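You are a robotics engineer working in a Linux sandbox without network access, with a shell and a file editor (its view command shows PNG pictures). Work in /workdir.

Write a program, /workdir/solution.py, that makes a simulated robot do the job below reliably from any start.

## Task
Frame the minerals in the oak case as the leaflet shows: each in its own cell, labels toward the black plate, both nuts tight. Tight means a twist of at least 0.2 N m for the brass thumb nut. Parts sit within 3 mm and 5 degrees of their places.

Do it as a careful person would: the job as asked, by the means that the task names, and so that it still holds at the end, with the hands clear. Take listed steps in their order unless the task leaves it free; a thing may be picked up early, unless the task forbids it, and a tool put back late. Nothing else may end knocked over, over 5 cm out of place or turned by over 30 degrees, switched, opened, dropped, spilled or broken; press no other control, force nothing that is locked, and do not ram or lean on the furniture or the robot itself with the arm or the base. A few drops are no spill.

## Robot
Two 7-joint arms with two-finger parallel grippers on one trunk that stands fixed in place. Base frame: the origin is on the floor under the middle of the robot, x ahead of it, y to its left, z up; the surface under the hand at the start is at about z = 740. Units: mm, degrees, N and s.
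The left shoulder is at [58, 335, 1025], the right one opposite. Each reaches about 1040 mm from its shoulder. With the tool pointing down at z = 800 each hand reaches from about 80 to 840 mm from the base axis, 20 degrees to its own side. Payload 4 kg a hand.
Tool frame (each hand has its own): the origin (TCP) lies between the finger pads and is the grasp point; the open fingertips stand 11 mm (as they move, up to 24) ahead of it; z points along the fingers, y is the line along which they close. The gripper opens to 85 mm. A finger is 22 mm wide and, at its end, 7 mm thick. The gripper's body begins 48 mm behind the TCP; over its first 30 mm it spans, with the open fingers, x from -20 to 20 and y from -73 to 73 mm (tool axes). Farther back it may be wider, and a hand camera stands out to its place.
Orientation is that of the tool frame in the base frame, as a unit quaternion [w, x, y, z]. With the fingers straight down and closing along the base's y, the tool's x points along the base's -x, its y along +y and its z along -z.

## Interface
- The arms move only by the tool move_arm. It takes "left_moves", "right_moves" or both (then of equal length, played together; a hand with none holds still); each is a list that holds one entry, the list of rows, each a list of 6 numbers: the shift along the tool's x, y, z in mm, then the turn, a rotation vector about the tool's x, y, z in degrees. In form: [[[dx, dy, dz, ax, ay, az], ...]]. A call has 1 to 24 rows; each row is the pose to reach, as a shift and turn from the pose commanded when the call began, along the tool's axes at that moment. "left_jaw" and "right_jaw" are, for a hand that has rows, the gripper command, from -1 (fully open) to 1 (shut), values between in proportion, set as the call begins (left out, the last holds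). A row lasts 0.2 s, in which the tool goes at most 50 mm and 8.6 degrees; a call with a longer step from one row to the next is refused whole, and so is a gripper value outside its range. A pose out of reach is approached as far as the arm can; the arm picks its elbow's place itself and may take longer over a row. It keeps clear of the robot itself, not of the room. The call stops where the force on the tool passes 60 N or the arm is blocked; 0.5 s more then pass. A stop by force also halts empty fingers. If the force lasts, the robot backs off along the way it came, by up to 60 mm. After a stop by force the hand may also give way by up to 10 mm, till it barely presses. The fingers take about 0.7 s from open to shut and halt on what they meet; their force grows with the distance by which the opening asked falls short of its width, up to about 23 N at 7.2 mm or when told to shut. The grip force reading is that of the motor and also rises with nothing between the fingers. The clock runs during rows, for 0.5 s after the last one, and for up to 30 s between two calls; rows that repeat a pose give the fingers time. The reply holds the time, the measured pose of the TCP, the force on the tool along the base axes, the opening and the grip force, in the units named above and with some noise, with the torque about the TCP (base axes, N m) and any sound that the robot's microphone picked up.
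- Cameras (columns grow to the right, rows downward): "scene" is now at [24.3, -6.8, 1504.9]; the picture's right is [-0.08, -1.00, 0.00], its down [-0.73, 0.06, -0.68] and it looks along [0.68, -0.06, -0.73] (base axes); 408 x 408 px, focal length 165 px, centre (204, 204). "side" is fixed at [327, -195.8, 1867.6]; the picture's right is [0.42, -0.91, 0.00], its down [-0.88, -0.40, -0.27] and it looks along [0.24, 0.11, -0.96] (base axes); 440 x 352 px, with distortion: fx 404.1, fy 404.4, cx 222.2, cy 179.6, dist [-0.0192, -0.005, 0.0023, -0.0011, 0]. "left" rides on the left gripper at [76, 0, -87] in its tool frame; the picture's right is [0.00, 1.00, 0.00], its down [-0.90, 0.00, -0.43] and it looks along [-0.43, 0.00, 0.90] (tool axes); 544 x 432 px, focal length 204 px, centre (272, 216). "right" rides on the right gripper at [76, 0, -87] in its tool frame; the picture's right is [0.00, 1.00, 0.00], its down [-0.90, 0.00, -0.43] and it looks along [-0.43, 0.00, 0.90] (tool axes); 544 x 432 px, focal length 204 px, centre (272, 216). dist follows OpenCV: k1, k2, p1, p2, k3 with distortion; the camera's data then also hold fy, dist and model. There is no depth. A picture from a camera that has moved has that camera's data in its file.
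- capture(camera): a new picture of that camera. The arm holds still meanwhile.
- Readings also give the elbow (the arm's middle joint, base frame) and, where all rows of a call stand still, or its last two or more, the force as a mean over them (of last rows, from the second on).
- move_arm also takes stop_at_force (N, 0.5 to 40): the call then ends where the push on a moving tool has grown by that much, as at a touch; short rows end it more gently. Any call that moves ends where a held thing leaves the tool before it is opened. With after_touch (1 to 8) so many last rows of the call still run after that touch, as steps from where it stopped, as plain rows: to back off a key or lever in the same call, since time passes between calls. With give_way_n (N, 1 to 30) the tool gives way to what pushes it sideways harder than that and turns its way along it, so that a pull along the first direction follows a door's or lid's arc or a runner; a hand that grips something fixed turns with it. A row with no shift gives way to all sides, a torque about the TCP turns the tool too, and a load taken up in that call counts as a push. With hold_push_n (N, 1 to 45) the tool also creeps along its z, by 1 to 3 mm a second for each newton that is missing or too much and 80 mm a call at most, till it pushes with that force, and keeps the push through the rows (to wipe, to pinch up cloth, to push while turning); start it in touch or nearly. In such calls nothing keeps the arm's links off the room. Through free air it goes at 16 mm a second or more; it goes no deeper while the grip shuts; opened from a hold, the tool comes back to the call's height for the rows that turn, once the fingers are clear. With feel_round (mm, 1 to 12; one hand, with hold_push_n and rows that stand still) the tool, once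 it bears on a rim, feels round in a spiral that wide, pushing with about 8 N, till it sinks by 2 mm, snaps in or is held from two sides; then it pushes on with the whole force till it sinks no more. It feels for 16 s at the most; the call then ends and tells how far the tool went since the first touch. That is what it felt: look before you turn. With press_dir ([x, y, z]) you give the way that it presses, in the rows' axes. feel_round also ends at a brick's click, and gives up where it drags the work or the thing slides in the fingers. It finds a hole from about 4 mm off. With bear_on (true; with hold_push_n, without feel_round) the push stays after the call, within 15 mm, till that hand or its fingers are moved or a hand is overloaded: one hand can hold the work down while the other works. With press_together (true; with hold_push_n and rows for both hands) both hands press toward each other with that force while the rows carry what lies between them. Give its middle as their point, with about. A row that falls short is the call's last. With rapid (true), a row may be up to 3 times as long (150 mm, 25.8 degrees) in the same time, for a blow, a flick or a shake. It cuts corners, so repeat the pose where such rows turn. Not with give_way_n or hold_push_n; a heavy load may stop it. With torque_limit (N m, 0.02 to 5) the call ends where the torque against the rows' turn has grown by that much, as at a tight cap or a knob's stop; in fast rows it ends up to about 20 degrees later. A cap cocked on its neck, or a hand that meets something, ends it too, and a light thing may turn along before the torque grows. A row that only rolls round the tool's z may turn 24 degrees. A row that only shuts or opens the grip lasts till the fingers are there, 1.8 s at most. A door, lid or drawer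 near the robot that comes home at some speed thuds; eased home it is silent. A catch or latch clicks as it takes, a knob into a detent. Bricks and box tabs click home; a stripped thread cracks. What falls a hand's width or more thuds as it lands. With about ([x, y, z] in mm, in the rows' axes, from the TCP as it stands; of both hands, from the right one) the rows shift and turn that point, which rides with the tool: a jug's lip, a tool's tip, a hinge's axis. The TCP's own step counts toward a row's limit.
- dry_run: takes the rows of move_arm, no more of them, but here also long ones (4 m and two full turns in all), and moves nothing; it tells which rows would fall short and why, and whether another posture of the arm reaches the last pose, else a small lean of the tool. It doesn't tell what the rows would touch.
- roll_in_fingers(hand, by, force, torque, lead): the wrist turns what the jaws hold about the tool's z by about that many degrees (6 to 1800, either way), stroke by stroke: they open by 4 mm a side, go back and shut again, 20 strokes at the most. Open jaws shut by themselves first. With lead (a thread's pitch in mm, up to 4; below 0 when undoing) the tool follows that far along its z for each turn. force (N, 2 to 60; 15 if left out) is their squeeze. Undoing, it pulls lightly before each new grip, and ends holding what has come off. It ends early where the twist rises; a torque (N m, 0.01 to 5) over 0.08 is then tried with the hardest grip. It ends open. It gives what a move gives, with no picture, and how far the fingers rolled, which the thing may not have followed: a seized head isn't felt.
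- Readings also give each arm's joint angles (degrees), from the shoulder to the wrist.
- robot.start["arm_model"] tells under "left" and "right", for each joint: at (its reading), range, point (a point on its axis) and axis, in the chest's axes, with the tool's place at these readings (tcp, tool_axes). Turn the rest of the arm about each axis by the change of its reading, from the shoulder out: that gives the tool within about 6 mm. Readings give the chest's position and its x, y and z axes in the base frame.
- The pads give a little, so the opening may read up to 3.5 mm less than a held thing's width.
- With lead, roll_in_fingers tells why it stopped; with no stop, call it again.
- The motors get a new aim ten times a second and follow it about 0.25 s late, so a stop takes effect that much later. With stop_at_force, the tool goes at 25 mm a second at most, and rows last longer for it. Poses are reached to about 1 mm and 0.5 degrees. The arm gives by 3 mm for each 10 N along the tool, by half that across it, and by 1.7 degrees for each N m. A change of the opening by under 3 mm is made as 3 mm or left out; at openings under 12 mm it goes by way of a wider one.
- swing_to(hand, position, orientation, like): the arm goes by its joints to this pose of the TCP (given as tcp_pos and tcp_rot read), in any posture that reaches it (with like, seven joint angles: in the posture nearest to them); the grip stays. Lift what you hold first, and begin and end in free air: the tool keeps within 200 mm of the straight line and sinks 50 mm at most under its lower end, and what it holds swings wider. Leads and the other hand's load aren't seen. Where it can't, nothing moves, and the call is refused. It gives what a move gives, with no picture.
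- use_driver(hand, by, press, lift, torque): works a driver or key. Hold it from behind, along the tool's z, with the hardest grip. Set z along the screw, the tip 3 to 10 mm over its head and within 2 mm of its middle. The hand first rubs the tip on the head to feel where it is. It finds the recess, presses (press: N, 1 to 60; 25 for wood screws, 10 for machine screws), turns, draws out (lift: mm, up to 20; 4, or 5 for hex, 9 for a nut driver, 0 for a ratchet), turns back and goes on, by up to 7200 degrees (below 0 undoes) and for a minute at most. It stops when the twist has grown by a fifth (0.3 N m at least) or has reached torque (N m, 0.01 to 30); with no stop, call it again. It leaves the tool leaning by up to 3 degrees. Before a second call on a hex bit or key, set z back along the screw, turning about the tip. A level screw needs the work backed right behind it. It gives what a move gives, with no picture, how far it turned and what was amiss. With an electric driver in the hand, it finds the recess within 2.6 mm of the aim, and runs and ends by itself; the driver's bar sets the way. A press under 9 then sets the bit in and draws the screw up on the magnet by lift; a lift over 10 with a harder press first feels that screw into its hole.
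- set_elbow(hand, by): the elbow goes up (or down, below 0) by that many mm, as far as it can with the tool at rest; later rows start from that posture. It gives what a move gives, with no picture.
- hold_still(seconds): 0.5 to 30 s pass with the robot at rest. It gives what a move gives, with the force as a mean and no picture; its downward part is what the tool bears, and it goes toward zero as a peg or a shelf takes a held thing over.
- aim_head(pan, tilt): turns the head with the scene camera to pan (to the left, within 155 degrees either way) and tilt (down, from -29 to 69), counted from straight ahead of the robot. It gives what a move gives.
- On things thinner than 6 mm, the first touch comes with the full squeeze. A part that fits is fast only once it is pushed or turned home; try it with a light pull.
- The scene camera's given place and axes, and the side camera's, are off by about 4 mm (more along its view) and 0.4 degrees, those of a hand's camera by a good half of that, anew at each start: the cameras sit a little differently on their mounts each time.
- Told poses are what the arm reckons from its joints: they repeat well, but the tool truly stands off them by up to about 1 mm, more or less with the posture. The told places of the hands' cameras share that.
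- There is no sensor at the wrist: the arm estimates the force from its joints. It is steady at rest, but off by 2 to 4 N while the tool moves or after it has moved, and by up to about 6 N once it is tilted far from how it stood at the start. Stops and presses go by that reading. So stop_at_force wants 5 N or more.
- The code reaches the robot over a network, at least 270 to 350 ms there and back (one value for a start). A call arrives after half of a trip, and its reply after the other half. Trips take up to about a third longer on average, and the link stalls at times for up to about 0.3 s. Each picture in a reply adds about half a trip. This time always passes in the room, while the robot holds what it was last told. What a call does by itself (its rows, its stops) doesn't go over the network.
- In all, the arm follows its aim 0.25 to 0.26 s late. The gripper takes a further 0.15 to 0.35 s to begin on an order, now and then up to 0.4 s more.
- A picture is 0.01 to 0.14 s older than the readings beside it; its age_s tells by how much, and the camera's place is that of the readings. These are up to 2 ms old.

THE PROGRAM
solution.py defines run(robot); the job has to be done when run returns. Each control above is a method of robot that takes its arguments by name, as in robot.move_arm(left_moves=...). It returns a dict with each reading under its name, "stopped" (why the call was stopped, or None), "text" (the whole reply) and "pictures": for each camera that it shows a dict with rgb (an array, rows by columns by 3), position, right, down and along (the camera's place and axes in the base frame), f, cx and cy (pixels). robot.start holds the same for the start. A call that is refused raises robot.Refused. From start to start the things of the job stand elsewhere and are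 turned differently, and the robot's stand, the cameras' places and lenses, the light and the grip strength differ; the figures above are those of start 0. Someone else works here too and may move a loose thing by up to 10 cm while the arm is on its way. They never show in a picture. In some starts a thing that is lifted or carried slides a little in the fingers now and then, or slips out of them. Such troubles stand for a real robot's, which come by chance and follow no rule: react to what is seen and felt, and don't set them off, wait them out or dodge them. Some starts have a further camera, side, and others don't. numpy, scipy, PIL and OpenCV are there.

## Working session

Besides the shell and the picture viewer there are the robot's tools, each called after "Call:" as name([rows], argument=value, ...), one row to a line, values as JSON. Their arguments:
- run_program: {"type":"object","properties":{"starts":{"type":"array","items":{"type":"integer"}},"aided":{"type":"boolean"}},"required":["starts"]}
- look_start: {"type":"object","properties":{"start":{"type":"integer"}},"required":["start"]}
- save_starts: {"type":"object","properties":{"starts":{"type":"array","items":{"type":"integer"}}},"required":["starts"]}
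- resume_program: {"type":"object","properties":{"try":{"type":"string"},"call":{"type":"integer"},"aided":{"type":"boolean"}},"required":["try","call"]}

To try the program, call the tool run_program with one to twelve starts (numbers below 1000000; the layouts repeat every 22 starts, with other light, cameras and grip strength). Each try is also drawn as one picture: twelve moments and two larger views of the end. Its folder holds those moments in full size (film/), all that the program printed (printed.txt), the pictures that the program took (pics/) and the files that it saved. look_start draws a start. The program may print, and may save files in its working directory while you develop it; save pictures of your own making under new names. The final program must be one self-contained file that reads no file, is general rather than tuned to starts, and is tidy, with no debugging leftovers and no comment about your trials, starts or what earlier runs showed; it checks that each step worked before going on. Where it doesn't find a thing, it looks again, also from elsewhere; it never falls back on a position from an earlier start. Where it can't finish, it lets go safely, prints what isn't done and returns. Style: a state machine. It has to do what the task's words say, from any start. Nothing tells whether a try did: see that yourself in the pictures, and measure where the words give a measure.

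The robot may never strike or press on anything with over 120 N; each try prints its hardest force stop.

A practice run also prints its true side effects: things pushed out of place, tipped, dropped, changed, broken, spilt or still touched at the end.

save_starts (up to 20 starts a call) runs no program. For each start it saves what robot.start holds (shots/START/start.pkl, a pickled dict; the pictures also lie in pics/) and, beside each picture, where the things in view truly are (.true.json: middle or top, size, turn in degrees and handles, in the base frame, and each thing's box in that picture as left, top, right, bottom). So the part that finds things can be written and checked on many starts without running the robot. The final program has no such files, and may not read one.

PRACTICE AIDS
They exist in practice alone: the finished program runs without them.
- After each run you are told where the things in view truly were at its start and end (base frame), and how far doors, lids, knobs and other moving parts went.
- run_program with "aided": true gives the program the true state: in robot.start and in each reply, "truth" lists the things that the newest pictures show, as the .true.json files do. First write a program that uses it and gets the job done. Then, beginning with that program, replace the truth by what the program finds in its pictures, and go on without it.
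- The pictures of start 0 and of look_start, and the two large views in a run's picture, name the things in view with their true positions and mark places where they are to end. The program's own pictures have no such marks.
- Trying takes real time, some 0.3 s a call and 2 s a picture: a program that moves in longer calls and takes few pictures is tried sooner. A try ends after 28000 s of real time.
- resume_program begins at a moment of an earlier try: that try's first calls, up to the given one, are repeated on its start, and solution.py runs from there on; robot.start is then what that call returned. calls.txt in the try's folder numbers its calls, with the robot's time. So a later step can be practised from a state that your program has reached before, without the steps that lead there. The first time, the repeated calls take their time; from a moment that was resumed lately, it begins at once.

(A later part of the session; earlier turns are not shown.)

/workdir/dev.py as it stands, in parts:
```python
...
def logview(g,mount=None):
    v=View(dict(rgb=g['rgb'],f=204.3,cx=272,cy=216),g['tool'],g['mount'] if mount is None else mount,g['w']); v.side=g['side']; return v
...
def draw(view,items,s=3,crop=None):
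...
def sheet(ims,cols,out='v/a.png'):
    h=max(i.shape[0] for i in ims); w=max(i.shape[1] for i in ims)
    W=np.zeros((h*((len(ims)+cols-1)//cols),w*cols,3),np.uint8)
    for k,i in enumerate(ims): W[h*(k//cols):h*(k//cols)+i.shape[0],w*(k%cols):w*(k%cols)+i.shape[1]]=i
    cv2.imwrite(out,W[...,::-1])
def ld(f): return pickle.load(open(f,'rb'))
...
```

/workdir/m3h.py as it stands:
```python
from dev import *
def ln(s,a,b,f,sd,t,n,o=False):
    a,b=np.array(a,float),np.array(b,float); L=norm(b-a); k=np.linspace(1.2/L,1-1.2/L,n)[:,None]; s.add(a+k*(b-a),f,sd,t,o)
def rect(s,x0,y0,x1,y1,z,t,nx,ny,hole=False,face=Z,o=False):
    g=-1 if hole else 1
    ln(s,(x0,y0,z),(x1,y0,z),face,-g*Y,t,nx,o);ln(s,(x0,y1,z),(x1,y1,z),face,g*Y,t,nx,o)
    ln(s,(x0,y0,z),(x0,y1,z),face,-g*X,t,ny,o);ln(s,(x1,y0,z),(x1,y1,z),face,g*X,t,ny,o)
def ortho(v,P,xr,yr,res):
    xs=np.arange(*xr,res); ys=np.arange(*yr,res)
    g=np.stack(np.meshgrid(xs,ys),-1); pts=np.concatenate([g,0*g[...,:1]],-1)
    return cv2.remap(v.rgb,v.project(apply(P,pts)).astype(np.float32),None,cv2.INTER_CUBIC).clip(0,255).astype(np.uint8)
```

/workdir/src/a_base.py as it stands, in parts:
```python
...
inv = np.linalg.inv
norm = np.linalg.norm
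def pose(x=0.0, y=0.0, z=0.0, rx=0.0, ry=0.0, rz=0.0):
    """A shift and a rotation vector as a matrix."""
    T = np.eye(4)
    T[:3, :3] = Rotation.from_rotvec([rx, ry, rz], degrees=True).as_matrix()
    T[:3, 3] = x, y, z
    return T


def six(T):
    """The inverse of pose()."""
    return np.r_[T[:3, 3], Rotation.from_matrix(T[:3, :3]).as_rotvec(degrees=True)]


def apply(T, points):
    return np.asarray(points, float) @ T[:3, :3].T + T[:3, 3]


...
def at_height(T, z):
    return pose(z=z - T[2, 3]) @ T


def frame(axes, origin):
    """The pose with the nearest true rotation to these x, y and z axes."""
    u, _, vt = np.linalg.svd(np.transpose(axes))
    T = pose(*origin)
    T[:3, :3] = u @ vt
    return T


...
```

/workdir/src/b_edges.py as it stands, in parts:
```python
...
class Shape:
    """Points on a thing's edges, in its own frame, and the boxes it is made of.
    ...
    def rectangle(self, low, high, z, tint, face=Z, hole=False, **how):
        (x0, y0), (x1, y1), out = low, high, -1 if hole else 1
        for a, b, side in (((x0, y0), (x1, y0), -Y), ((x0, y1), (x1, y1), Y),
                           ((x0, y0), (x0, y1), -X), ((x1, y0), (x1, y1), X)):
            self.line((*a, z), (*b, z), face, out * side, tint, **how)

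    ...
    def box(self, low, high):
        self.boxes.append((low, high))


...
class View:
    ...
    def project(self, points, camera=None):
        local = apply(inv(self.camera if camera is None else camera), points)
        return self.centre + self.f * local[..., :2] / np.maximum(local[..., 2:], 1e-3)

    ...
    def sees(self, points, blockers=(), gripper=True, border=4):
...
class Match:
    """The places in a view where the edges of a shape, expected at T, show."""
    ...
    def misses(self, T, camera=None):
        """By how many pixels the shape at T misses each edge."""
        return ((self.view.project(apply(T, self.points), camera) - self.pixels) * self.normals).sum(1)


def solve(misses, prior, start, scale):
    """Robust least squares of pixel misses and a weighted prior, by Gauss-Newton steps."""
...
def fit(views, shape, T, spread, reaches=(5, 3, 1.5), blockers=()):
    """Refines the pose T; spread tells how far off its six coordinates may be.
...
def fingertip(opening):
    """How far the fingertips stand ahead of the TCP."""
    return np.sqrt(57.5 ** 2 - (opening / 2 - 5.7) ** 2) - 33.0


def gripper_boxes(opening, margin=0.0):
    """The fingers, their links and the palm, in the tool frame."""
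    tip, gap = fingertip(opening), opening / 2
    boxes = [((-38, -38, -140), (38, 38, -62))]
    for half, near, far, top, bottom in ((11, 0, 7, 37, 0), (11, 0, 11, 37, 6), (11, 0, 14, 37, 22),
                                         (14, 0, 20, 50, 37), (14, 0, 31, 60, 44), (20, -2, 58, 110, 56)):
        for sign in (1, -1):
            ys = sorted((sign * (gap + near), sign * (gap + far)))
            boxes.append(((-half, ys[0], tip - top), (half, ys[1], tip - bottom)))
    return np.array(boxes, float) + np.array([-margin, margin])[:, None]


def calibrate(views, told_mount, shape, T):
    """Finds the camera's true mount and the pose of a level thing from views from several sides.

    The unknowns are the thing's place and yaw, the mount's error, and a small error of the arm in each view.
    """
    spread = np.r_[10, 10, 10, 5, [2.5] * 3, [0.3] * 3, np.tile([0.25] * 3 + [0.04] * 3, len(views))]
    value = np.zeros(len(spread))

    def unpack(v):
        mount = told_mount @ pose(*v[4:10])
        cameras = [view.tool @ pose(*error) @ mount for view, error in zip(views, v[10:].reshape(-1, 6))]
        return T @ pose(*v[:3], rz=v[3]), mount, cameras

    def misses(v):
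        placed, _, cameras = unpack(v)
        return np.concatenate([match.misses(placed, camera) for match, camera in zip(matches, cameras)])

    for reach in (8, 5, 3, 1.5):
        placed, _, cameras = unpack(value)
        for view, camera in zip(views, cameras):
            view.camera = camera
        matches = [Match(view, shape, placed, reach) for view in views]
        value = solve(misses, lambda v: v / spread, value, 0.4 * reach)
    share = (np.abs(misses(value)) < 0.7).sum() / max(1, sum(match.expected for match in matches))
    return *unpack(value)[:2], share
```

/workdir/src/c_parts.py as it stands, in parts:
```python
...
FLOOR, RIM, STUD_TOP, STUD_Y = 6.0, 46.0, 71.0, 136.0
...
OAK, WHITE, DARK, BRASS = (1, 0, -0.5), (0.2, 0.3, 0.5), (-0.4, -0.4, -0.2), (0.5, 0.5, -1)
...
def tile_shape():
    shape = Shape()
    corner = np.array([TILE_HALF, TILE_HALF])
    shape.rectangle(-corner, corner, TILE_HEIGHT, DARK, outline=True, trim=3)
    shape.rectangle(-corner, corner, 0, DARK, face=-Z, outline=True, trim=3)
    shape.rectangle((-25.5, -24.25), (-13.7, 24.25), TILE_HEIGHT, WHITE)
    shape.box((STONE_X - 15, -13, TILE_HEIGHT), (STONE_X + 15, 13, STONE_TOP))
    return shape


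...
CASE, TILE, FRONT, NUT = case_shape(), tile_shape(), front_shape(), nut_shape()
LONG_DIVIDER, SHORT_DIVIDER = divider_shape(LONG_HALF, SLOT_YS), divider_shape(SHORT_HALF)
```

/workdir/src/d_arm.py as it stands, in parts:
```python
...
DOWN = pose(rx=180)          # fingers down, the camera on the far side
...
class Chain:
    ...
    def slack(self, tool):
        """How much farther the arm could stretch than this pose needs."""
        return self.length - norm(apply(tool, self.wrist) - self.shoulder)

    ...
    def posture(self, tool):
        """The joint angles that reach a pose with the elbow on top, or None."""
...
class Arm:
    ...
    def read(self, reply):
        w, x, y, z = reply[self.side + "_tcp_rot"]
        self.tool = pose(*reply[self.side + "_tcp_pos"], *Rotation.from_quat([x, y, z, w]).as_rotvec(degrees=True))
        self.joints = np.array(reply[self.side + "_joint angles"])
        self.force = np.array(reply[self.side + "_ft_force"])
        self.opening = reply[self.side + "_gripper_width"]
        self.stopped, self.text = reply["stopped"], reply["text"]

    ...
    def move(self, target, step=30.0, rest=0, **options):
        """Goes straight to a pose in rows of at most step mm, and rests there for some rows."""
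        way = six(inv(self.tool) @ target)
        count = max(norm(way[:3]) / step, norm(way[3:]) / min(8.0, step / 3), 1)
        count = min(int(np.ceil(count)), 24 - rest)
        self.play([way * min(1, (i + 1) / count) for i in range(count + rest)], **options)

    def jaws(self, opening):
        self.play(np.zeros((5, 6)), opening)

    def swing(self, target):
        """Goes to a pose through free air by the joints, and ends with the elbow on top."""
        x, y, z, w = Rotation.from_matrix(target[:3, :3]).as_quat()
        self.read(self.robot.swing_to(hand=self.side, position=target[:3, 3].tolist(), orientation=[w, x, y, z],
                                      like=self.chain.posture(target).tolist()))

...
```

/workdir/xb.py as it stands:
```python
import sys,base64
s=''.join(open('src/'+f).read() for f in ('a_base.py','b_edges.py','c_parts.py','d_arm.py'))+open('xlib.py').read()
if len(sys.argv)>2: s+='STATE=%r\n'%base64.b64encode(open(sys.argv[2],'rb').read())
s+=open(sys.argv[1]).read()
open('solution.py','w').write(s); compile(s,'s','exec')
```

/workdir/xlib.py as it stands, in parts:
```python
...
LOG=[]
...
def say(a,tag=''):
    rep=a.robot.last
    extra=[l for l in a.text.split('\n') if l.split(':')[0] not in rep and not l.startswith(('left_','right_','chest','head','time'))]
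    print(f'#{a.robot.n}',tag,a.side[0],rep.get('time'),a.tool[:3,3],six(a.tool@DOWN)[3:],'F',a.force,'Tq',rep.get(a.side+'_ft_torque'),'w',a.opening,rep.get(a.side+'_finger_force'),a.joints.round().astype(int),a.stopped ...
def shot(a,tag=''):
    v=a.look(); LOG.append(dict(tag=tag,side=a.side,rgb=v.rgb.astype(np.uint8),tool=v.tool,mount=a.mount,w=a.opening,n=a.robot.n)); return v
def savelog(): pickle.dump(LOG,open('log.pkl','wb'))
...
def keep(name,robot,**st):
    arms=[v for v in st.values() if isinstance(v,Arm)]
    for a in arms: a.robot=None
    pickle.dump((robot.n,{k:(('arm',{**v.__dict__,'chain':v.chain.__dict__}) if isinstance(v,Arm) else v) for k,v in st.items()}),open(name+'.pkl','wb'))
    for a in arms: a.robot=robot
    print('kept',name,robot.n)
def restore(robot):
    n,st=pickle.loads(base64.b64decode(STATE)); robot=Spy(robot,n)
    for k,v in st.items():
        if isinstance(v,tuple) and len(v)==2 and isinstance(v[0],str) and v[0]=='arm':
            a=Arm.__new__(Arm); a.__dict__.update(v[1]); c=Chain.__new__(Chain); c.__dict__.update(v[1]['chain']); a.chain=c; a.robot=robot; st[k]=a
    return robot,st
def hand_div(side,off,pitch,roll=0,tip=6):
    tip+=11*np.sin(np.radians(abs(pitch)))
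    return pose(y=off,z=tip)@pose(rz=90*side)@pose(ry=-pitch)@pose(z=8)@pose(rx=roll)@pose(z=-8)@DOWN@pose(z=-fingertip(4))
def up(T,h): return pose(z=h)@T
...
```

View /workdir/v/a.png

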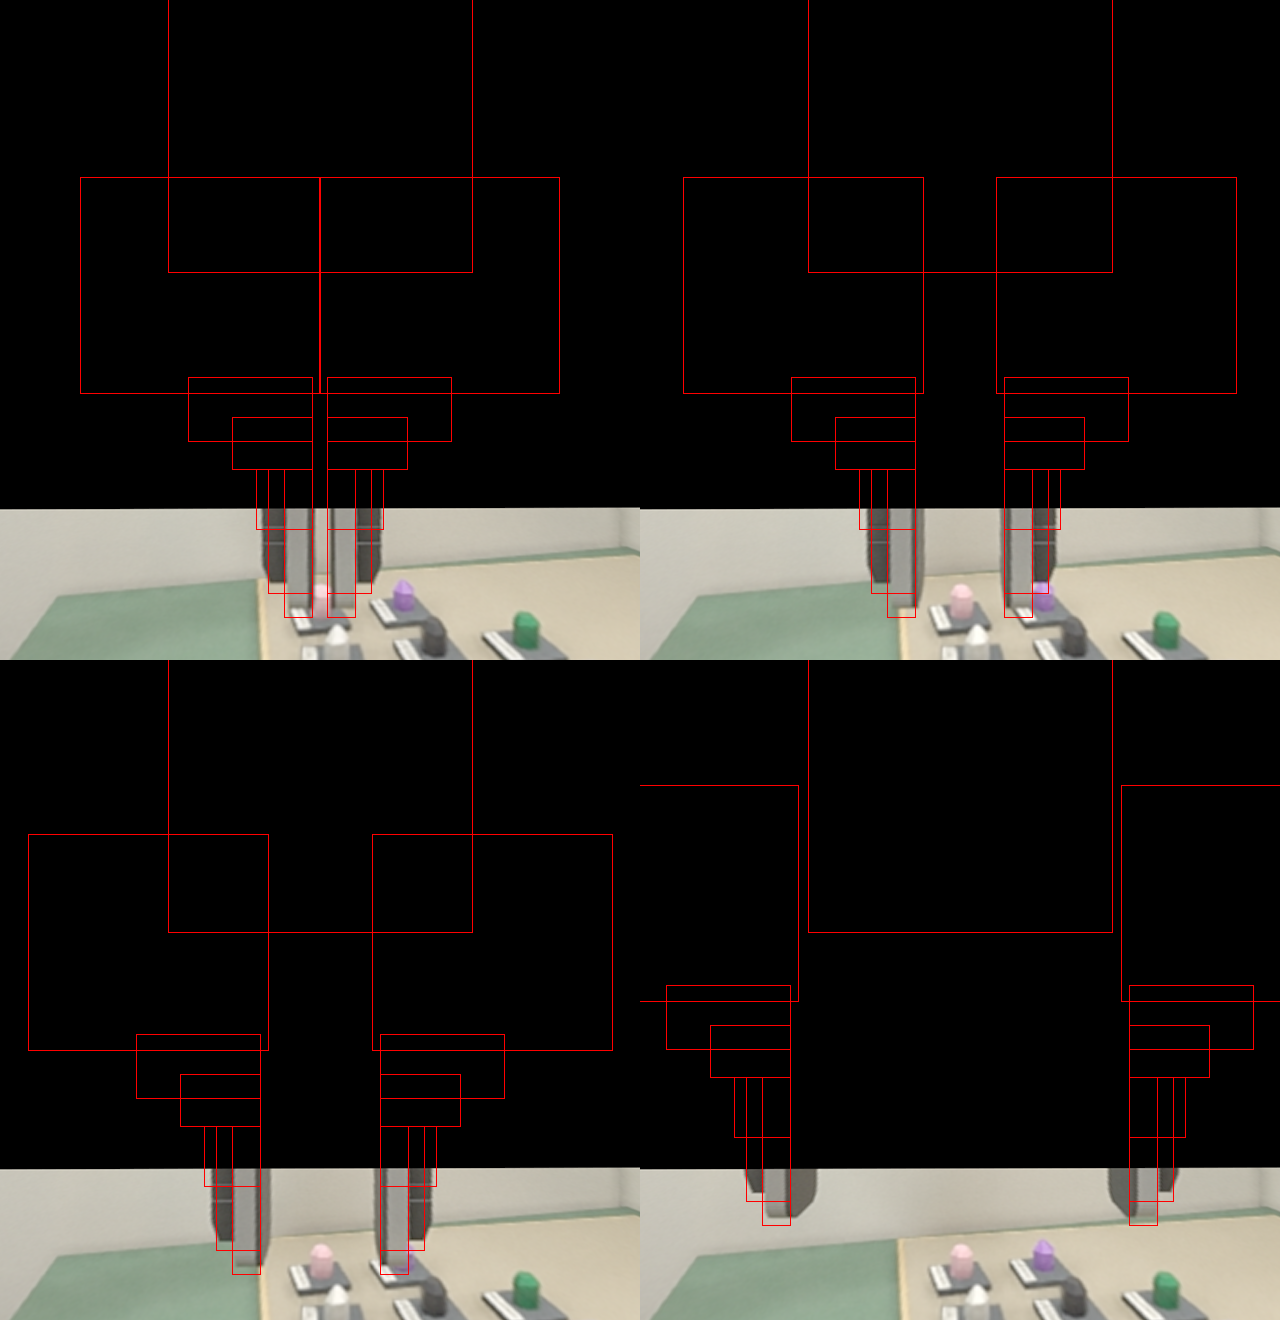

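```bash
cd /workdir && cat > t.py <<'EOF'
from dev import *
G=ld('runs/015_start2/log.pkl')[5:]
n,st=ld('s2long.pkl'); V=[logview(g) for g in G]
ims=[];P={}
for k,T in st['things'].items():
    if 'specimen' not in k or 'oak' in k: continue
    T=at_height(T,748.2)
    others=[(U,TILE.boxes) for kk,U in st['things'].items() if 'specimen' in kk and kk!=k and 'oak' not in kk]+[(st['C'],CASE.boxes)]
    T,sh=fit(V,TILE,T,(2,2,1,0,0,2),blockers=others); print(k,six(T),sh); P[k]=T
    # best views: along x, along y, from top
    c=apply(T,(4,0,22)); sc=[]
    for v in V:
        d=apply(inv(T),v.camera[:3,3])-[4,0,22]; ok=v.sees(apply(T,[(4,0,38),(4,0,8),(-10,14,8),(18,-14,8)]),gripper=True).all()
        sc.append((ok,d))
    for key in (lambda d:-d[0]/norm(d)-abs(d[1])/norm(d),lambda d:abs(d[1])/norm(d)-abs(d[0])/norm(d),lambda d:d[2]/norm(d)):
        i=max((i for i in range(len(V)) if sc[i][0]),key=lambda i:key(sc[i][1])-norm(sc[i][1])/600); v=V[i]; d=sc[i][1]; d=d/norm(d)
        e1=np.cross(Z,d) if d[2]<.9 else -Y-d*(-d[1]); e1/=norm(e1); e2=np.cross(e1,d)
        a,b=np.meshgrid(np.arange(-32,32,.25),np.arange(-32,32,.25)); pts=np.array([4,0,22])+a[...,None]*e1+b[...,None]*e2
        ims.append(cv2.remap(v.rgb,v.project(apply(T,pts)).astype(np.float32),None,cv2.INTER_CUBIC).clip(0,255).astype(np.uint8))
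pickle.dump(P,open('tiles2.pkl','wb'))
sheet(ims,6)
EOF
python3 t.py
```

```text
amethyst specimen5 [600.08 510.82 748.89   0.     0.    12.03] 0.8733392382639504
pyrite specimen6 [540.93 323.3  749.11   0.     0.     5.1 ] 0.8638638638638638
malachite specimen7 [700.79 437.72 748.62   0.     0.    11.06] 0.8730741012472487
rose quartz specimen8 [513.41 496.93 749.25   0.     0.    13.97] 0.9125964010282777
jasper specimen9 [627.65 337.08 748.71   0.     0.     7.22] 0.8733528550512445
lapis specimen10 [714.52 350.97 748.81   0.     0.    13.19] 0.9019292604501608
calcite specimen11 [527.01 410.17 748.9    0.     0.     4.12] 0.9038461538461539
obsidian specimen12 [613.77 423.94 748.4    0.     0.     9.98] 0.8738417676407698
```

View /workdir/v/a.png

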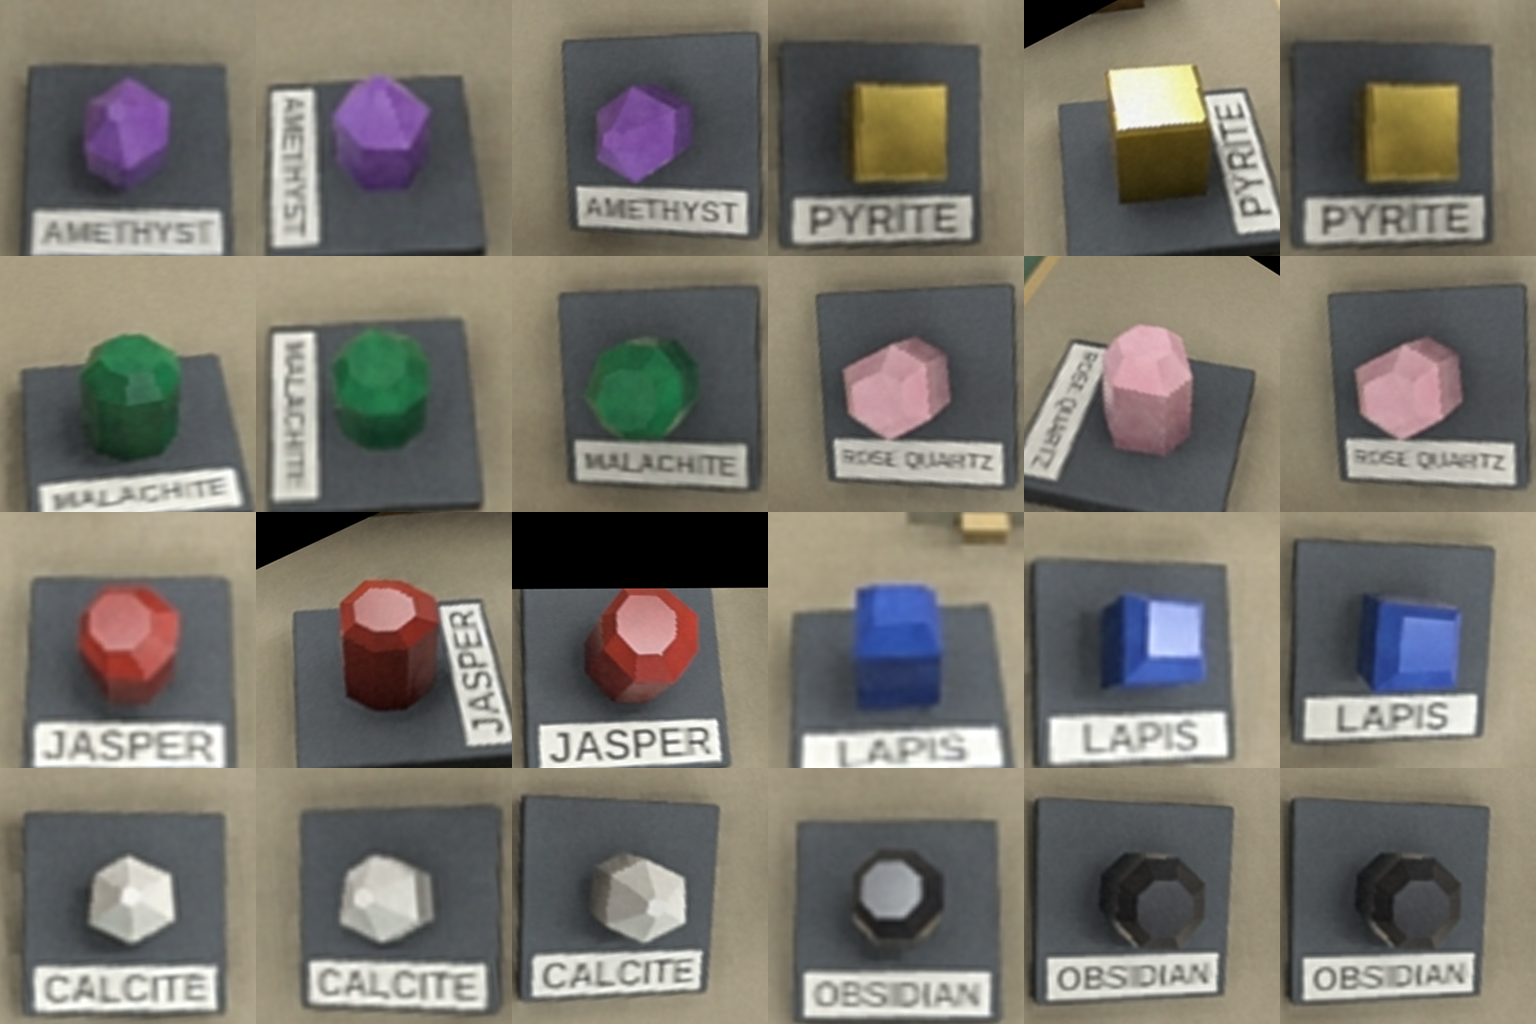

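```bash
cd /workdir && cat > t.py <<'EOF'
from dev import *
from m3h import rect
G=ld('runs/015_start2/log.pkl')[5:]
n,st=ld('s2long.pkl'); V=[logview(g) for g in G]; P=ld('tiles2.pkl')
def tile(d):
    h,H,x0,x1,ly,b=d; s=Shape()
    rect(s,-h,-h,h,h,H,DARK,20,20,o=True); rect(s,-h,-h,h,h,b,DARK,20,20,face=-Z,o=True); rect(s,x0,-ly,x1,ly,H,WHITE,5,20)
    s.box((-11,-13,H),(19,13,37)); return s
ims=[]
for k,T in P.items():
    others=[(U,TILE.boxes) for kk,U in P.items() if kk!=k]+[(st['C'],CASE.boxes)]
    x=np.array([27.5,8,-25.5,-13.7,24.25,0,0,0,0.]); x0=x.copy()
    for reach in (2,1.5,1.5):
        M=[Match(v,tile(x[:6]),T@pose(x[6],x[7],rz=x[8]),reach,others) for v in V]
        def mis(u):
            R=tile(u[:6]).rows[:,:3]; o=[]
            for m in M: m.points=R[m.index]; o.append(m.misses(T@pose(u[6],u[7],rz=u[8])))
            return np.concatenate(o)
        x=solve(mis,lambda u:(u-x0)/3,x,.4*reach)
    r=mis(x); print(k,x,T[2,3].round(1),(abs(r)<.7).sum()/sum(m.expected for m in M))
    i=np.argmax([len(m.points) for m in M]); c=V[i].project(T[:3,3]).astype(int)
    ims.append(draw(V[i],[(M[i],T@pose(x[6],x[7],rz=x[8]))],3,(max(0,c[0]-60),max(0,c[1]-60),c[0]+60,c[1]+60)))
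sheet(ims,4)
EOF
python3 t.py
cat > x3.py <<'EOF'
def run(robot):
    robot,st=restore(robot); L,R,C=st['L'],st['R'],st['Cr']; L.read(robot.start); R.read(robot.start)
    L.swing(pose(520,120,960,rz=90)@DOWN); say(L)
    T=pose(520,10,945,rz=90)@pose(ry=-72)@DOWN
    R.swing(T); say(R)
    for w in (4,22,30,85):
        L.jaws(w); shot(R,'grip'); LOG[-1]['other']=(L.tool,L.opening)
    R.swing(pose(450,-200,1000)@DOWN)
    L.swing(pose(350,380,1030)@DOWN)
    P=st['things']['short divider4']; a=R
    keep('s2a',robot,L=L,R=R,C=st['C'],Cr=C,things=st['things'])
    for roll in range(0,30,2):
        G=hand_div(1,-20,25,-roll)
        if a.chain.slack(P@G)>10: break
    print(roll,a.chain.slack(P@G),a.chain.posture(P@G),a.chain.slack(up(P@G,110)))
    H=hand_div(1,-20,25)
    a.swing(pose(x=-40)@up(P@G,90)); a.jaws(22); say(a,'over')
    shape=SHORT_DIVIDER
    v=shot(a,'div'); P,sh=fit([v],shape,P,(3,3,0,0,0,2)); print('fit1',six(P),sh)
    a.move(P@G@pose(z=-35),rest=2); say(a,'near')
    v=shot(a,'div'); P,sh=fit([v],shape,P,(1,1,0,0,0,.5),(3,1.5)); print('fit2',six(P),sh)
    a.move(P@G,step=8,rest=1,stop_at_force=10); say(a,'down')
    keep('s2b',robot,L=L,R=R,C=st['C'],Cr=C,things=st['things'],P=P)
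    a.jaws(0); say(a,'shut'); shot(a,'shut')
    for i in range(3):
        a.move(up(a.tool,4),step=2,rest=1); say(a,'lift')
    a.move(pose(x=-10)@up(a.tool,20),step=5,rest=2); say(a,'lift')
    v=shot(a,'held'); Q,sh=fit([v],shape,v.tool@inv(H),(1,2,2,3,.3,.5)); held=inv(v.tool)@Q; print('held',six(H@held),sh)
    keep('s2c',robot,L=L,R=R,C=st['C'],Cr=C,things=st['things'],held=held)
    savelog()
EOF
python3 xb.py x3.py s2long.pkl
```

```text
amethyst specimen5 [ 27.62   7.8  -25.45 -14.19  24.16   0.56   0.03  -0.04  -0.05] 748.9 0.9255605381165919
pyrite specimen6 [ 27.54   7.6  -25.67 -14.26  23.98   0.4    0.07   0.03   0.01] 749.1 0.8861024033437827
malachite specimen7 [ 27.66   7.83 -25.3  -14.06  24.15   1.6   -0.09  -0.04   0.06] 748.6 0.9088872292755787
rose quartz specimen8 [ 27.75   7.27 -25.46 -14.24  24.15   0.4   -0.13   0.14  -0.  ] 749.3 0.9156626506024096
jasper specimen9 [ 27.57   8.   -25.52 -14.14  24.11   0.75   0.12   0.04  -0.09] 748.7 0.9015777610818934
lapis specimen10 [ 27.51   7.86 -25.34 -14.05  24.21   1.08  -0.06   0.06  -0.05] 748.8 0.9515996718621821
calcite specimen11 [ 27.68   7.8  -25.45 -14.13  24.16   0.32  -0.01   0.01  -0.02] 748.9 0.9229144667370645
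obsidian specimen12 [ 27.62   8.24 -25.37 -14.09  24.19   0.52   0.07   0.03   0.1 ] 748.4 0.8886446886446886
```

Call:
resume_program(try="009_start2", call=71)

```text
start 2: the program ran to its end; ended at 217 s after 25 calls; force stops 0; side effects: mc short3 is still touched; picture: runs/016_start2/film.png
truly, at the start (base frame, mm): oak specimen case middle [641.0, 111.0, 784.0], turned -81.0 degrees; long divider middle [764.0, 131.0, 760.0], turned -81.0 degrees; short divider middle [793.0, 297.0, 760.0], turned -81.0 degrees; short divider middle [818.0, 139.0, 760.0], turned -81.0 degrees; short divider middle [843.0, -19.0, 760.0], turned -81.0 degrees; amethyst specimen middle [601.0, 511.0, 767.0], turned -78.0 degrees; pyrite specimen middle [541.0, 323.0, 766.0], turned -85.0 degrees; malachite specimen middle [701.0, 438.0, 766.0], turned -79.0 degrees; rose quartz specimen middle [514.0, 497.0, 767.0], turned -76.0 degrees; jasper specimen middle [628.0, 337.0, 766.0], turned -83.0 degrees; lapis specimen middle [715.0, 351.0, 766.0], turned -77.0 degrees; calcite specimen middle [527.0, 410.0, 767.0], turned -86.0 degrees; obsidian specimen middle [614.0, 424.0, 767.0], turned -80.0 degrees; glazed oak front middle [754.0, -220.0, 756.0], turned 9.0 degrees; brass thumb nut middle [640.0, -107.0, 756.0], turned -81.0 degrees; brass thumb nut middle [714.0, -95.0, 756.0], turned -81.0 degrees
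truly, at the end (base frame, mm): oak specimen case middle [641.0, 111.0, 784.0], turned -81.0 degrees; long divider middle [640.0, 111.0, 766.0], turned -81.0 degrees; short divider middle [793.0, 297.0, 760.0], turned -81.0 degrees; short divider middle [818.0, 139.0, 760.0], turned -81.0 degrees; short divider middle [840.0, -23.0, 776.0], turned -81.0 degrees; amethyst specimen middle [601.0, 511.0, 767.0], turned -78.0 degrees; pyrite specimen middle [541.0, 323.0, 766.0], turned -85.0 degrees; malachite specimen middle [701.0, 438.0, 766.0], turned -79.0 degrees; rose quartz specimen middle [514.0, 497.0, 767.0], turned -76.0 degrees; jasper specimen middle [628.0, 337.0, 766.0], turned -83.0 degrees; lapis specimen middle [715.0, 351.0, 766.0], turned -77.0 degrees; calcite specimen middle [527.0, 410.0, 767.0], turned -86.0 degrees; obsidian specimen middle [614.0, 424.0, 767.0], turned -80.0 degrees; glazed oak front middle [754.0, -220.0, 756.0], turned 9.0 degrees; brass thumb nut middle [639.0, -107.0, 756.0], turned -81.0 degrees; brass thumb nut middle [714.0, -95.0, 756.0], turned -81.0 degrees
#72  l 156.7 [520.3 119.8 960.4] [-0.25  0.13 89.84] F [ 0.6 -0.5 -0.9] Tq [0.01, -0.02, -0.14] w 14.0 0.0 [  26   30    3   82   -2   68 -113]  
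#73  r 164.7 [520.    9.6 944.5] [ 56.05 -55.92  76.89] F [-2.1 -2.6  0.6] Tq [0.15, -0.23, -0.22] w 85.1 0.0 [  4  47  -2 103 -85  70 149]  
kept s2a 83
18 15.703616584454608 [ 11.31  78.87   0.    21.86 -26.32  61.32  92.8 ] 3.9091933882999683
#85 over r 201.5 [802.3 -48.9 870.8] [  8.32 -33.17  92.48] F [-1.6 -0.6  1. ] Tq [0.13, -0.23, -0.02] w 22.4 0.1 [ 11  64  -3  40 -24  58  92]  
fit1 [843.18 -18.7  749.     0.     0.     9.03] 1.0
#87 near r 203.8 [833.9 -64.7 811.2] [  8.32 -33.17  92.48] F [-1.3 -0.1  1.6] Tq [0.08, -0.14, 0.02] w 22.4 0.1 [ 10  74  -3  28 -24  60  94]  
fit2 [842.97 -18.95 749.     0.     0.     9.01] 0.9807692307692307
#89 down r 206.8 [843.1 -49.6 781.5] [  8.32 -33.17  92.48] F [-0.3 -2.1  1.5] Tq [0.31, -0.28, 0.06] w 22.4 0.1 [ 11  79  -3  21 -23  62  92]  
kept s2b 89
#90 shut r 209.0 [841.6 -50.3 781.6] [  8.34 -32.71  93.45] F [-1.2 -1.9  2.1] Tq [0.06, 0.02, 0.63] w 7.6 22.1 [ 11  80  -3  20 -23  63  92]  
#92 lift r 211.1 [840.9 -50.3 781.8] [  8.47 -32.46  93.48] F [-1.5 -1.9 -2.3] Tq [0.1, 0.06, 0.66] w 7.3 21.6 [ 11  80  -3  19 -23  63  92]  
#93 lift r 212.8 [840.7 -50.4 782.2] [  8.73 -32.58  93.45] F [ 3.3 -1.3 -3.9] Tq [0.18, 0.02, 0.65] w 7.3 21.5 [ 11  80  -3  19 -23  64  92]  
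#94 lift r 214.4 [840.7 -50.6 782.5] [  8.73 -32.31  93.4 ] F [ 3.3 -1.6 -4.2] Tq [0.17, -0.02, 0.63] w 7.3 21.6 [ 11  80  -3  19 -23  64  92]  
#95 lift r 216.6 [835.3 -55.5 797.8] [  7.93 -32.52  92.74] F [10.6 -3.2 -8.1] Tq [0.08, -0.4, 0.12] w 4.8 19.0 [ 11  75  -3  27 -23  60  92]  
held [-1.87 -0.59 -0.17  0.75 -0.07  1.2 ] 0.3448275862068966
kept s2c 96
```

```bash
cd /workdir && cat > t.py <<'EOF'
from dev import *
G=ld('runs/016_start2/log.pkl')
ims=[]
for g in G[:4]:
    v=logview(g); T,w=g['other']
    ys=np.arange(-80,80,1/3); zs=np.arange(-110,30,1/3)
    yy,zz=np.meshgrid(ys,zs); sg=np.sign(apply(inv(T),v.camera[:3,3])[0]); pts=np.stack([0*yy+sg*13,yy,zz],-1)
    im=cv2.remap(v.rgb,v.project(apply(T,pts)).astype(np.float32),None,cv2.INTER_CUBIC).clip(0,255); im=(255*(im/255)**.6).astype(np.uint8)
    for lo,hi in gripper_boxes(w):
        if lo[1]<0 and hi[1]<20: continue
        cv2.rectangle(im,(int((lo[1]+80)*3),int((lo[2]+110)*3)),(int((hi[1]+80)*3),int((hi[2]+110)*3)),(255,0,0))
    ims.append(im); print(w,apply(inv(T),v.camera[:3,3]))
ims+=[G[i]['rgb'] for i in (6,7)]
sheet(ims,3)
EOF
python3 t.py
```

```text
3.9 [-166.05    2.07  -80.67]
22.1 [-166.15    2.07  -80.67]
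30.0 [-166.15    2.07  -80.67]
85.1 [-166.05    2.07  -80.67]
```

View /workdir/v/a.png

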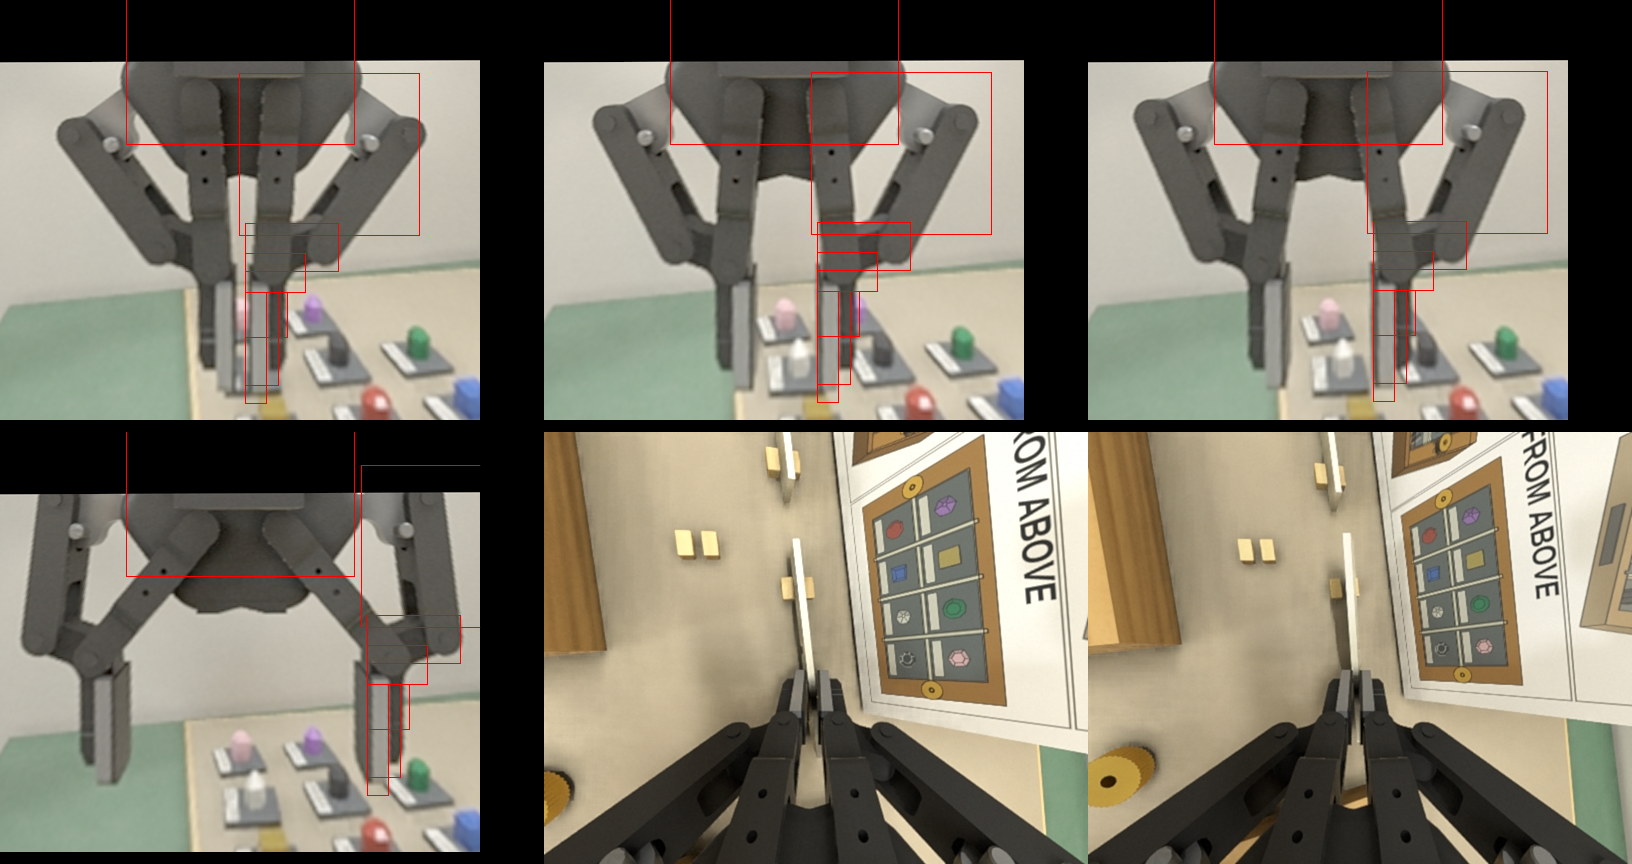

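```bash
cd /workdir && python3 - <<'EOF'
s=open('src/b_edges.py').read()
a=s.index('def gripper_boxes'); b=s.index('def calibrate')
s=s[:a]+'''def gripper_boxes(opening, margin=0.0):
    """The palm, the fingers and their links, in the tool frame."""
    tip, half_gap = fingertip(opening), opening / 2
    boxes = [((-38, -38, -140), (38, 38, -62)), ((-22, -25, -62), (22, 25, -50))]
    for half, near, far, bottom, top in ((11, 0, 7, 0, 38), (11, 0, 13, 6, 38), (14, 0, 20, 38, 50),
                                         (14, 0, 33, 44, 60), (20, -0.5 * half_gap, 45, 55, 75),
                                         (20, -half_gap, 58, 68, 110)):
        for sign in (1, -1):
            ys = sorted((sign * (half_gap + near), sign * min(half_gap + far, 76)))
            boxes.append(((-half, ys[0], tip - top), (half, ys[1], tip - bottom)))
    return np.array(boxes, float) + np.array([-margin, margin])[:, None]


'''+s[b:]
open('src/b_edges.py','w').write(s)
s=open('src/c_parts.py').read()
s=s.replace("(-25.5, -24.25), (-13.7, 24.25)","(-25.45, -24.15), (-14.15, 24.15)")
open('src/c_parts.py','w').write(s)
EOF
cat > x3.py <<'EOF'
def run(robot):
    robot,st=restore(robot); L,R,C=st['L'],st['R'],st['Cr']; L.read(robot.start); R.read(robot.start)
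    for a,y in ((L,100),(R,-150)):
        T=C@pose(-90,y,70)@DOWN
        a.swing(up(T,50)); a.jaws(0); a.move(up(T,-35)); a.move(up(T,-55),step=1.5,stop_at_force=6); say(a,'touch'); a.read(robot.hold_still(seconds=1)); say(a)
        a.move(up(T,60))
        if a is L: L.swing(pose(350,380,1030)@DOWN)
    a=R; P=st['things']['glazed oak front13']; print(six(P))
    a.jaws(30)
    pitch=20
    H=pose(67,0,5+11*np.sin(np.radians(pitch)),rz=-90)@pose(ry=-pitch)@DOWN@pose(z=-fingertip(14))
    print(a.chain.slack(P@H),six(P@H@DOWN))
    a.swing(up(P@H,130)); say(a,'over')
    v=shot(a,'front'); P,sh=fit([v],FRONT,P,(3,3,0,0,0,2)); print('fit1',six(P),sh)
    a.move(up(P@H,30),rest=2); say(a,'near')
    v=shot(a,'front'); P,sh=fit([v],FRONT,P,(1,1,1,0,0,.5),(3,1.5)); print('fit2',six(P),sh)
    a.move(up(P@H,8),step=8); a.move(up(P@H,-6),step=1.5,stop_at_force=6); say(a,'glass'); print('  touch',six(inv(P)@a.tool@inv(H)))
    a.move(up(a.tool,2)); a.jaws(0); say(a,'shut'); H=inv(P)@a.tool; held=inv(H)
    keep('s2f',robot,L=L,R=R,C=C,things=st['things'],held=held)
    for h in (8,20,50):
        a.move(up(a.tool,h),step=4,rest=2); say(a,'lift')
        v=shot(a,'held'); Q,sh=fit([v],FRONT,v.tool@held,(2,2,2,2,4,1),(10,5,3,1.5)); held=inv(v.tool)@Q; print('held',six(H@held),sh)
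    keep('s2g',robot,L=L,R=R,C=C,things=st['things'],held=held)
    savelog()
EOF
python3 xb.py x3.py s2long.pkl
```

```text
(no output)
```

Call:
resume_program(try="009_start2", call=71)

```text
start 2: the program ran to its end; ended at 204 s after 28 calls; force stops 0; side effects: mc lid is still touched; picture: runs/017_start2/film.png
truly, at the start (base frame, mm): oak specimen case middle [641.0, 111.0, 784.0], turned -81.0 degrees; long divider middle [764.0, 131.0, 760.0], turned -81.0 degrees; short divider middle [793.0, 297.0, 760.0], turned -81.0 degrees; short divider middle [818.0, 139.0, 760.0], turned -81.0 degrees; short divider middle [843.0, -19.0, 760.0], turned -81.0 degrees; amethyst specimen middle [601.0, 511.0, 767.0], turned -78.0 degrees; pyrite specimen middle [541.0, 323.0, 766.0], turned -85.0 degrees; malachite specimen middle [701.0, 438.0, 766.0], turned -79.0 degrees; rose quartz specimen middle [514.0, 497.0, 767.0], turned -76.0 degrees; jasper specimen middle [628.0, 337.0, 766.0], turned -83.0 degrees; lapis specimen middle [715.0, 351.0, 766.0], turned -77.0 degrees; calcite specimen middle [527.0, 410.0, 767.0], turned -86.0 degrees; obsidian specimen middle [614.0, 424.0, 767.0], turned -80.0 degrees; glazed oak front middle [754.0, -220.0, 756.0], turned 9.0 degrees; brass thumb nut middle [640.0, -107.0, 756.0], turned -81.0 degrees; brass thumb nut middle [714.0, -95.0, 756.0], turned -81.0 degrees
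truly, at the end (base frame, mm): oak specimen case middle [641.0, 111.0, 784.0], turned -81.0 degrees; long divider middle [640.0, 111.0, 766.0], turned -81.0 degrees; short divider middle [793.0, 297.0, 760.0], turned -81.0 degrees; short divider middle [818.0, 139.0, 760.0], turned -81.0 degrees; short divider middle [843.0, -19.0, 760.0], turned -81.0 degrees; amethyst specimen middle [601.0, 511.0, 767.0], turned -78.0 degrees; pyrite specimen middle [541.0, 323.0, 766.0], turned -85.0 degrees; malachite specimen middle [701.0, 438.0, 766.0], turned -79.0 degrees; rose quartz specimen middle [514.0, 497.0, 767.0], turned -76.0 degrees; jasper specimen middle [628.0, 337.0, 766.0], turned -83.0 degrees; lapis specimen middle [715.0, 351.0, 766.0], turned -77.0 degrees; calcite specimen middle [527.0, 410.0, 767.0], turned -86.0 degrees; obsidian specimen middle [614.0, 424.0, 767.0], turned -80.0 degrees; glazed oak front middle [752.0, -220.0, 831.0], turned 9.0 degrees; brass thumb nut middle [640.0, -107.0, 756.0], turned -81.0 degrees; brass thumb nut middle [714.0, -95.0, 756.0], turned -81.0 degrees
#75 touch l 159.1 [536.3 195.7 772.9] [0.11 0.11 8.95] F [-0.7  0.6  0.2] Tq [-0.14, -0.01, -0.08] w 0.0 17.5 [ 16  45   1  96  -1  40 -24] stopped in row 11 (left hand): the force on the tool changed by as much as was asked; the commanded pose now lies on the row's line, as far along as the tool got 
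#76  l 160.9 [536.4 195.7 772.9] [0.11 0.11 8.95] F [-0.5  0.5 -0.4] Tq [-0.15, -0.02, -0.09] w 0.0 17.8 [ 16  45   1  96  -1  40 -24]  
#82 touch r 176.1 [575.  -51.5 772.7] [-0.    0.11  8.72] F [-0.3  0.9  2.3] Tq [0.14, -0.1, 0.02] w 0.0 17.7 [ 28  54   0  74   0  52 -20] stopped in row 12 (right hand): the force on the tool changed by as much as was asked; the commanded pose now lies on the row's line, as far along as the tool got 
#83  r 178.1 [575.  -51.5 772.7] [-0.    0.11  8.72] F [-0.5  0.7  2.3] Tq [0.14, -0.12, 0.01] w 0.0 17.6 [ 28  54   0  74   0  52 -20]  
[ 754. -220.  749.    0.    0.   99.]
143.66044230305022 [ 735.25 -155.13  780.77    1.57  -19.96    8.91]
#86 over r 184.3 [ 735.5 -155.9  910.9] [  1.61 -19.83   8.88] F [-1.4 -0.5  1.4] Tq [0.16, -0.3, -0.02] w 30.0 0.1 [16 46  1 66  2 48 -7]  
fit1 [ 753.3  -220.32  749.      0.      0.     99.03] 0.9733606557377049
#88 near r 186.9 [ 734.4 -155.5  810.5] [  1.5  -20.05   8.99] F [ 0.3 -0.5  2.1] Tq [0.17, 0.08, 0.1] w 30.0 0.1 [16 52  1 73  2 35 -8]  
fit2 [ 753.41 -220.79  748.45    0.      0.     98.9 ] 0.8446601941747572
#91 glass r 191.6 [ 735.2 -155.5  777.4] [  1.27 -19.7    8.52] F [-4.3 -1.   7.9] Tq [0.13, -0.21, 0.0] w 30.0 0.6 [16 56  2 73  2 32 -9]  
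  touch [ 0.15  0.05 -2.62  0.28  0.21 -0.33]
#93 shut r 194.9 [ 735.3 -156.2  778.3] [  1.5  -19.72   8.53] F [-0.3 -1.3  6.4] Tq [0.19, -0.2, 0.08] w 14.0 21.5 [16 55  1 73  2 32 -8]  
kept s2f 93
#94 lift r 196.6 [ 734.5 -155.5  783.8] [  1.85 -19.61   8.53] F [-2.4 -0.5 -0.8] Tq [0.4, -0.4, -0.03] w 14.0 21.7 [16 55  1 73  2 33 -8]  
held [-0.48  0.2  -0.47 -0.17 -0.67 -0.08] 0.8458781362007168
#96 lift r 199.3 [ 734.9 -155.3  803.7] [  1.85 -19.61   8.53] F [-1.4 -0.4 -1.4] Tq [0.29, -0.21, -0.06] w 14.0 21.3 [16 53  1 72  2 35 -8]  
held [-0.67  0.27 -0.59 -0.24 -0.81  0.01] 0.8392857142857143
#98 lift r 203.6 [ 734.6 -155.7  854.4] [  1.85 -19.61   8.53] F [-1.8  0.2 -2.9] Tq [0.2, -0.44, -0.15] w 14.0 21.7 [16 49  1 70  2 41 -8]  
held [-0.92  0.39 -0.63 -0.32 -1.05  0.13] 0.85
kept s2g 99
```

```bash
cd /workdir && cp runs/017_start2/s2g.pkl . && cat > x3.py <<'EOF'
def run(robot):
    robot,st=restore(robot); L,R,C,held=st['L'],st['R'],st['C'],st['held']; L.read(robot.start); R.read(robot.start)
    a=R; goal=pose(z=RIM,rz=180); shape=FRONT
    def meas(tag):
        nonlocal C,held
        v=shot(a,tag)
        Q,s1=fit([v],shape,v.tool@held,(1,1,1,1,2,.5),(5,3,1.5)); h=inv(v.tool)@Q; d=six(inv(held)@h); held=h
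        C,s2=fit([v],CASE,C,(1,1,.4,0,0,.3),(3,1.5),[(Q,shape.boxes)])
        print('  ',tag,six(inv(C@goal)@Q),'slid',d,'C',six(C)[[0,1,5]],round(s1,2),round(s2,2),a.force,bool(a.stopped))
    a.move(up(a.tool,25))
    T=C@up(goal,55)@inv(held); print(a.chain.posture(T)); a.swing(T); say(a); meas('high')
    a.move(C@up(goal,30)@inv(held),step=10,rest=3); meas('hover')
    a.move(C@up(goal,34)@inv(held)); a.move(C@up(goal,29)@inv(held),rest=3); meas('hover')
    keep('s2h',robot,L=L,R=R,C=C,things=st['things'],held=held)
    a.move(up(a.tool,-10),step=2,stop_at_force=5); meas('down')
    if not a.stopped:
        a.move(up(a.tool,-23),step=2,stop_at_force=6); say(a); meas('down')
    a.jaws(26); a.move(up(a.tool,90),step=10,rest=3); v=shot(a,'after')
    Q,s1=fit([v],shape,C@goal,(1,1,2,1,1,.5),(5,3,1.5)); print(six(inv(C@goal)@Q),s1)
    keep('s2i',robot,L=L,R=R,C=C,things=st['things'])
    savelog()
EOF
python3 xb.py x3.py s2g.pkl
```

```text
(no output)
```

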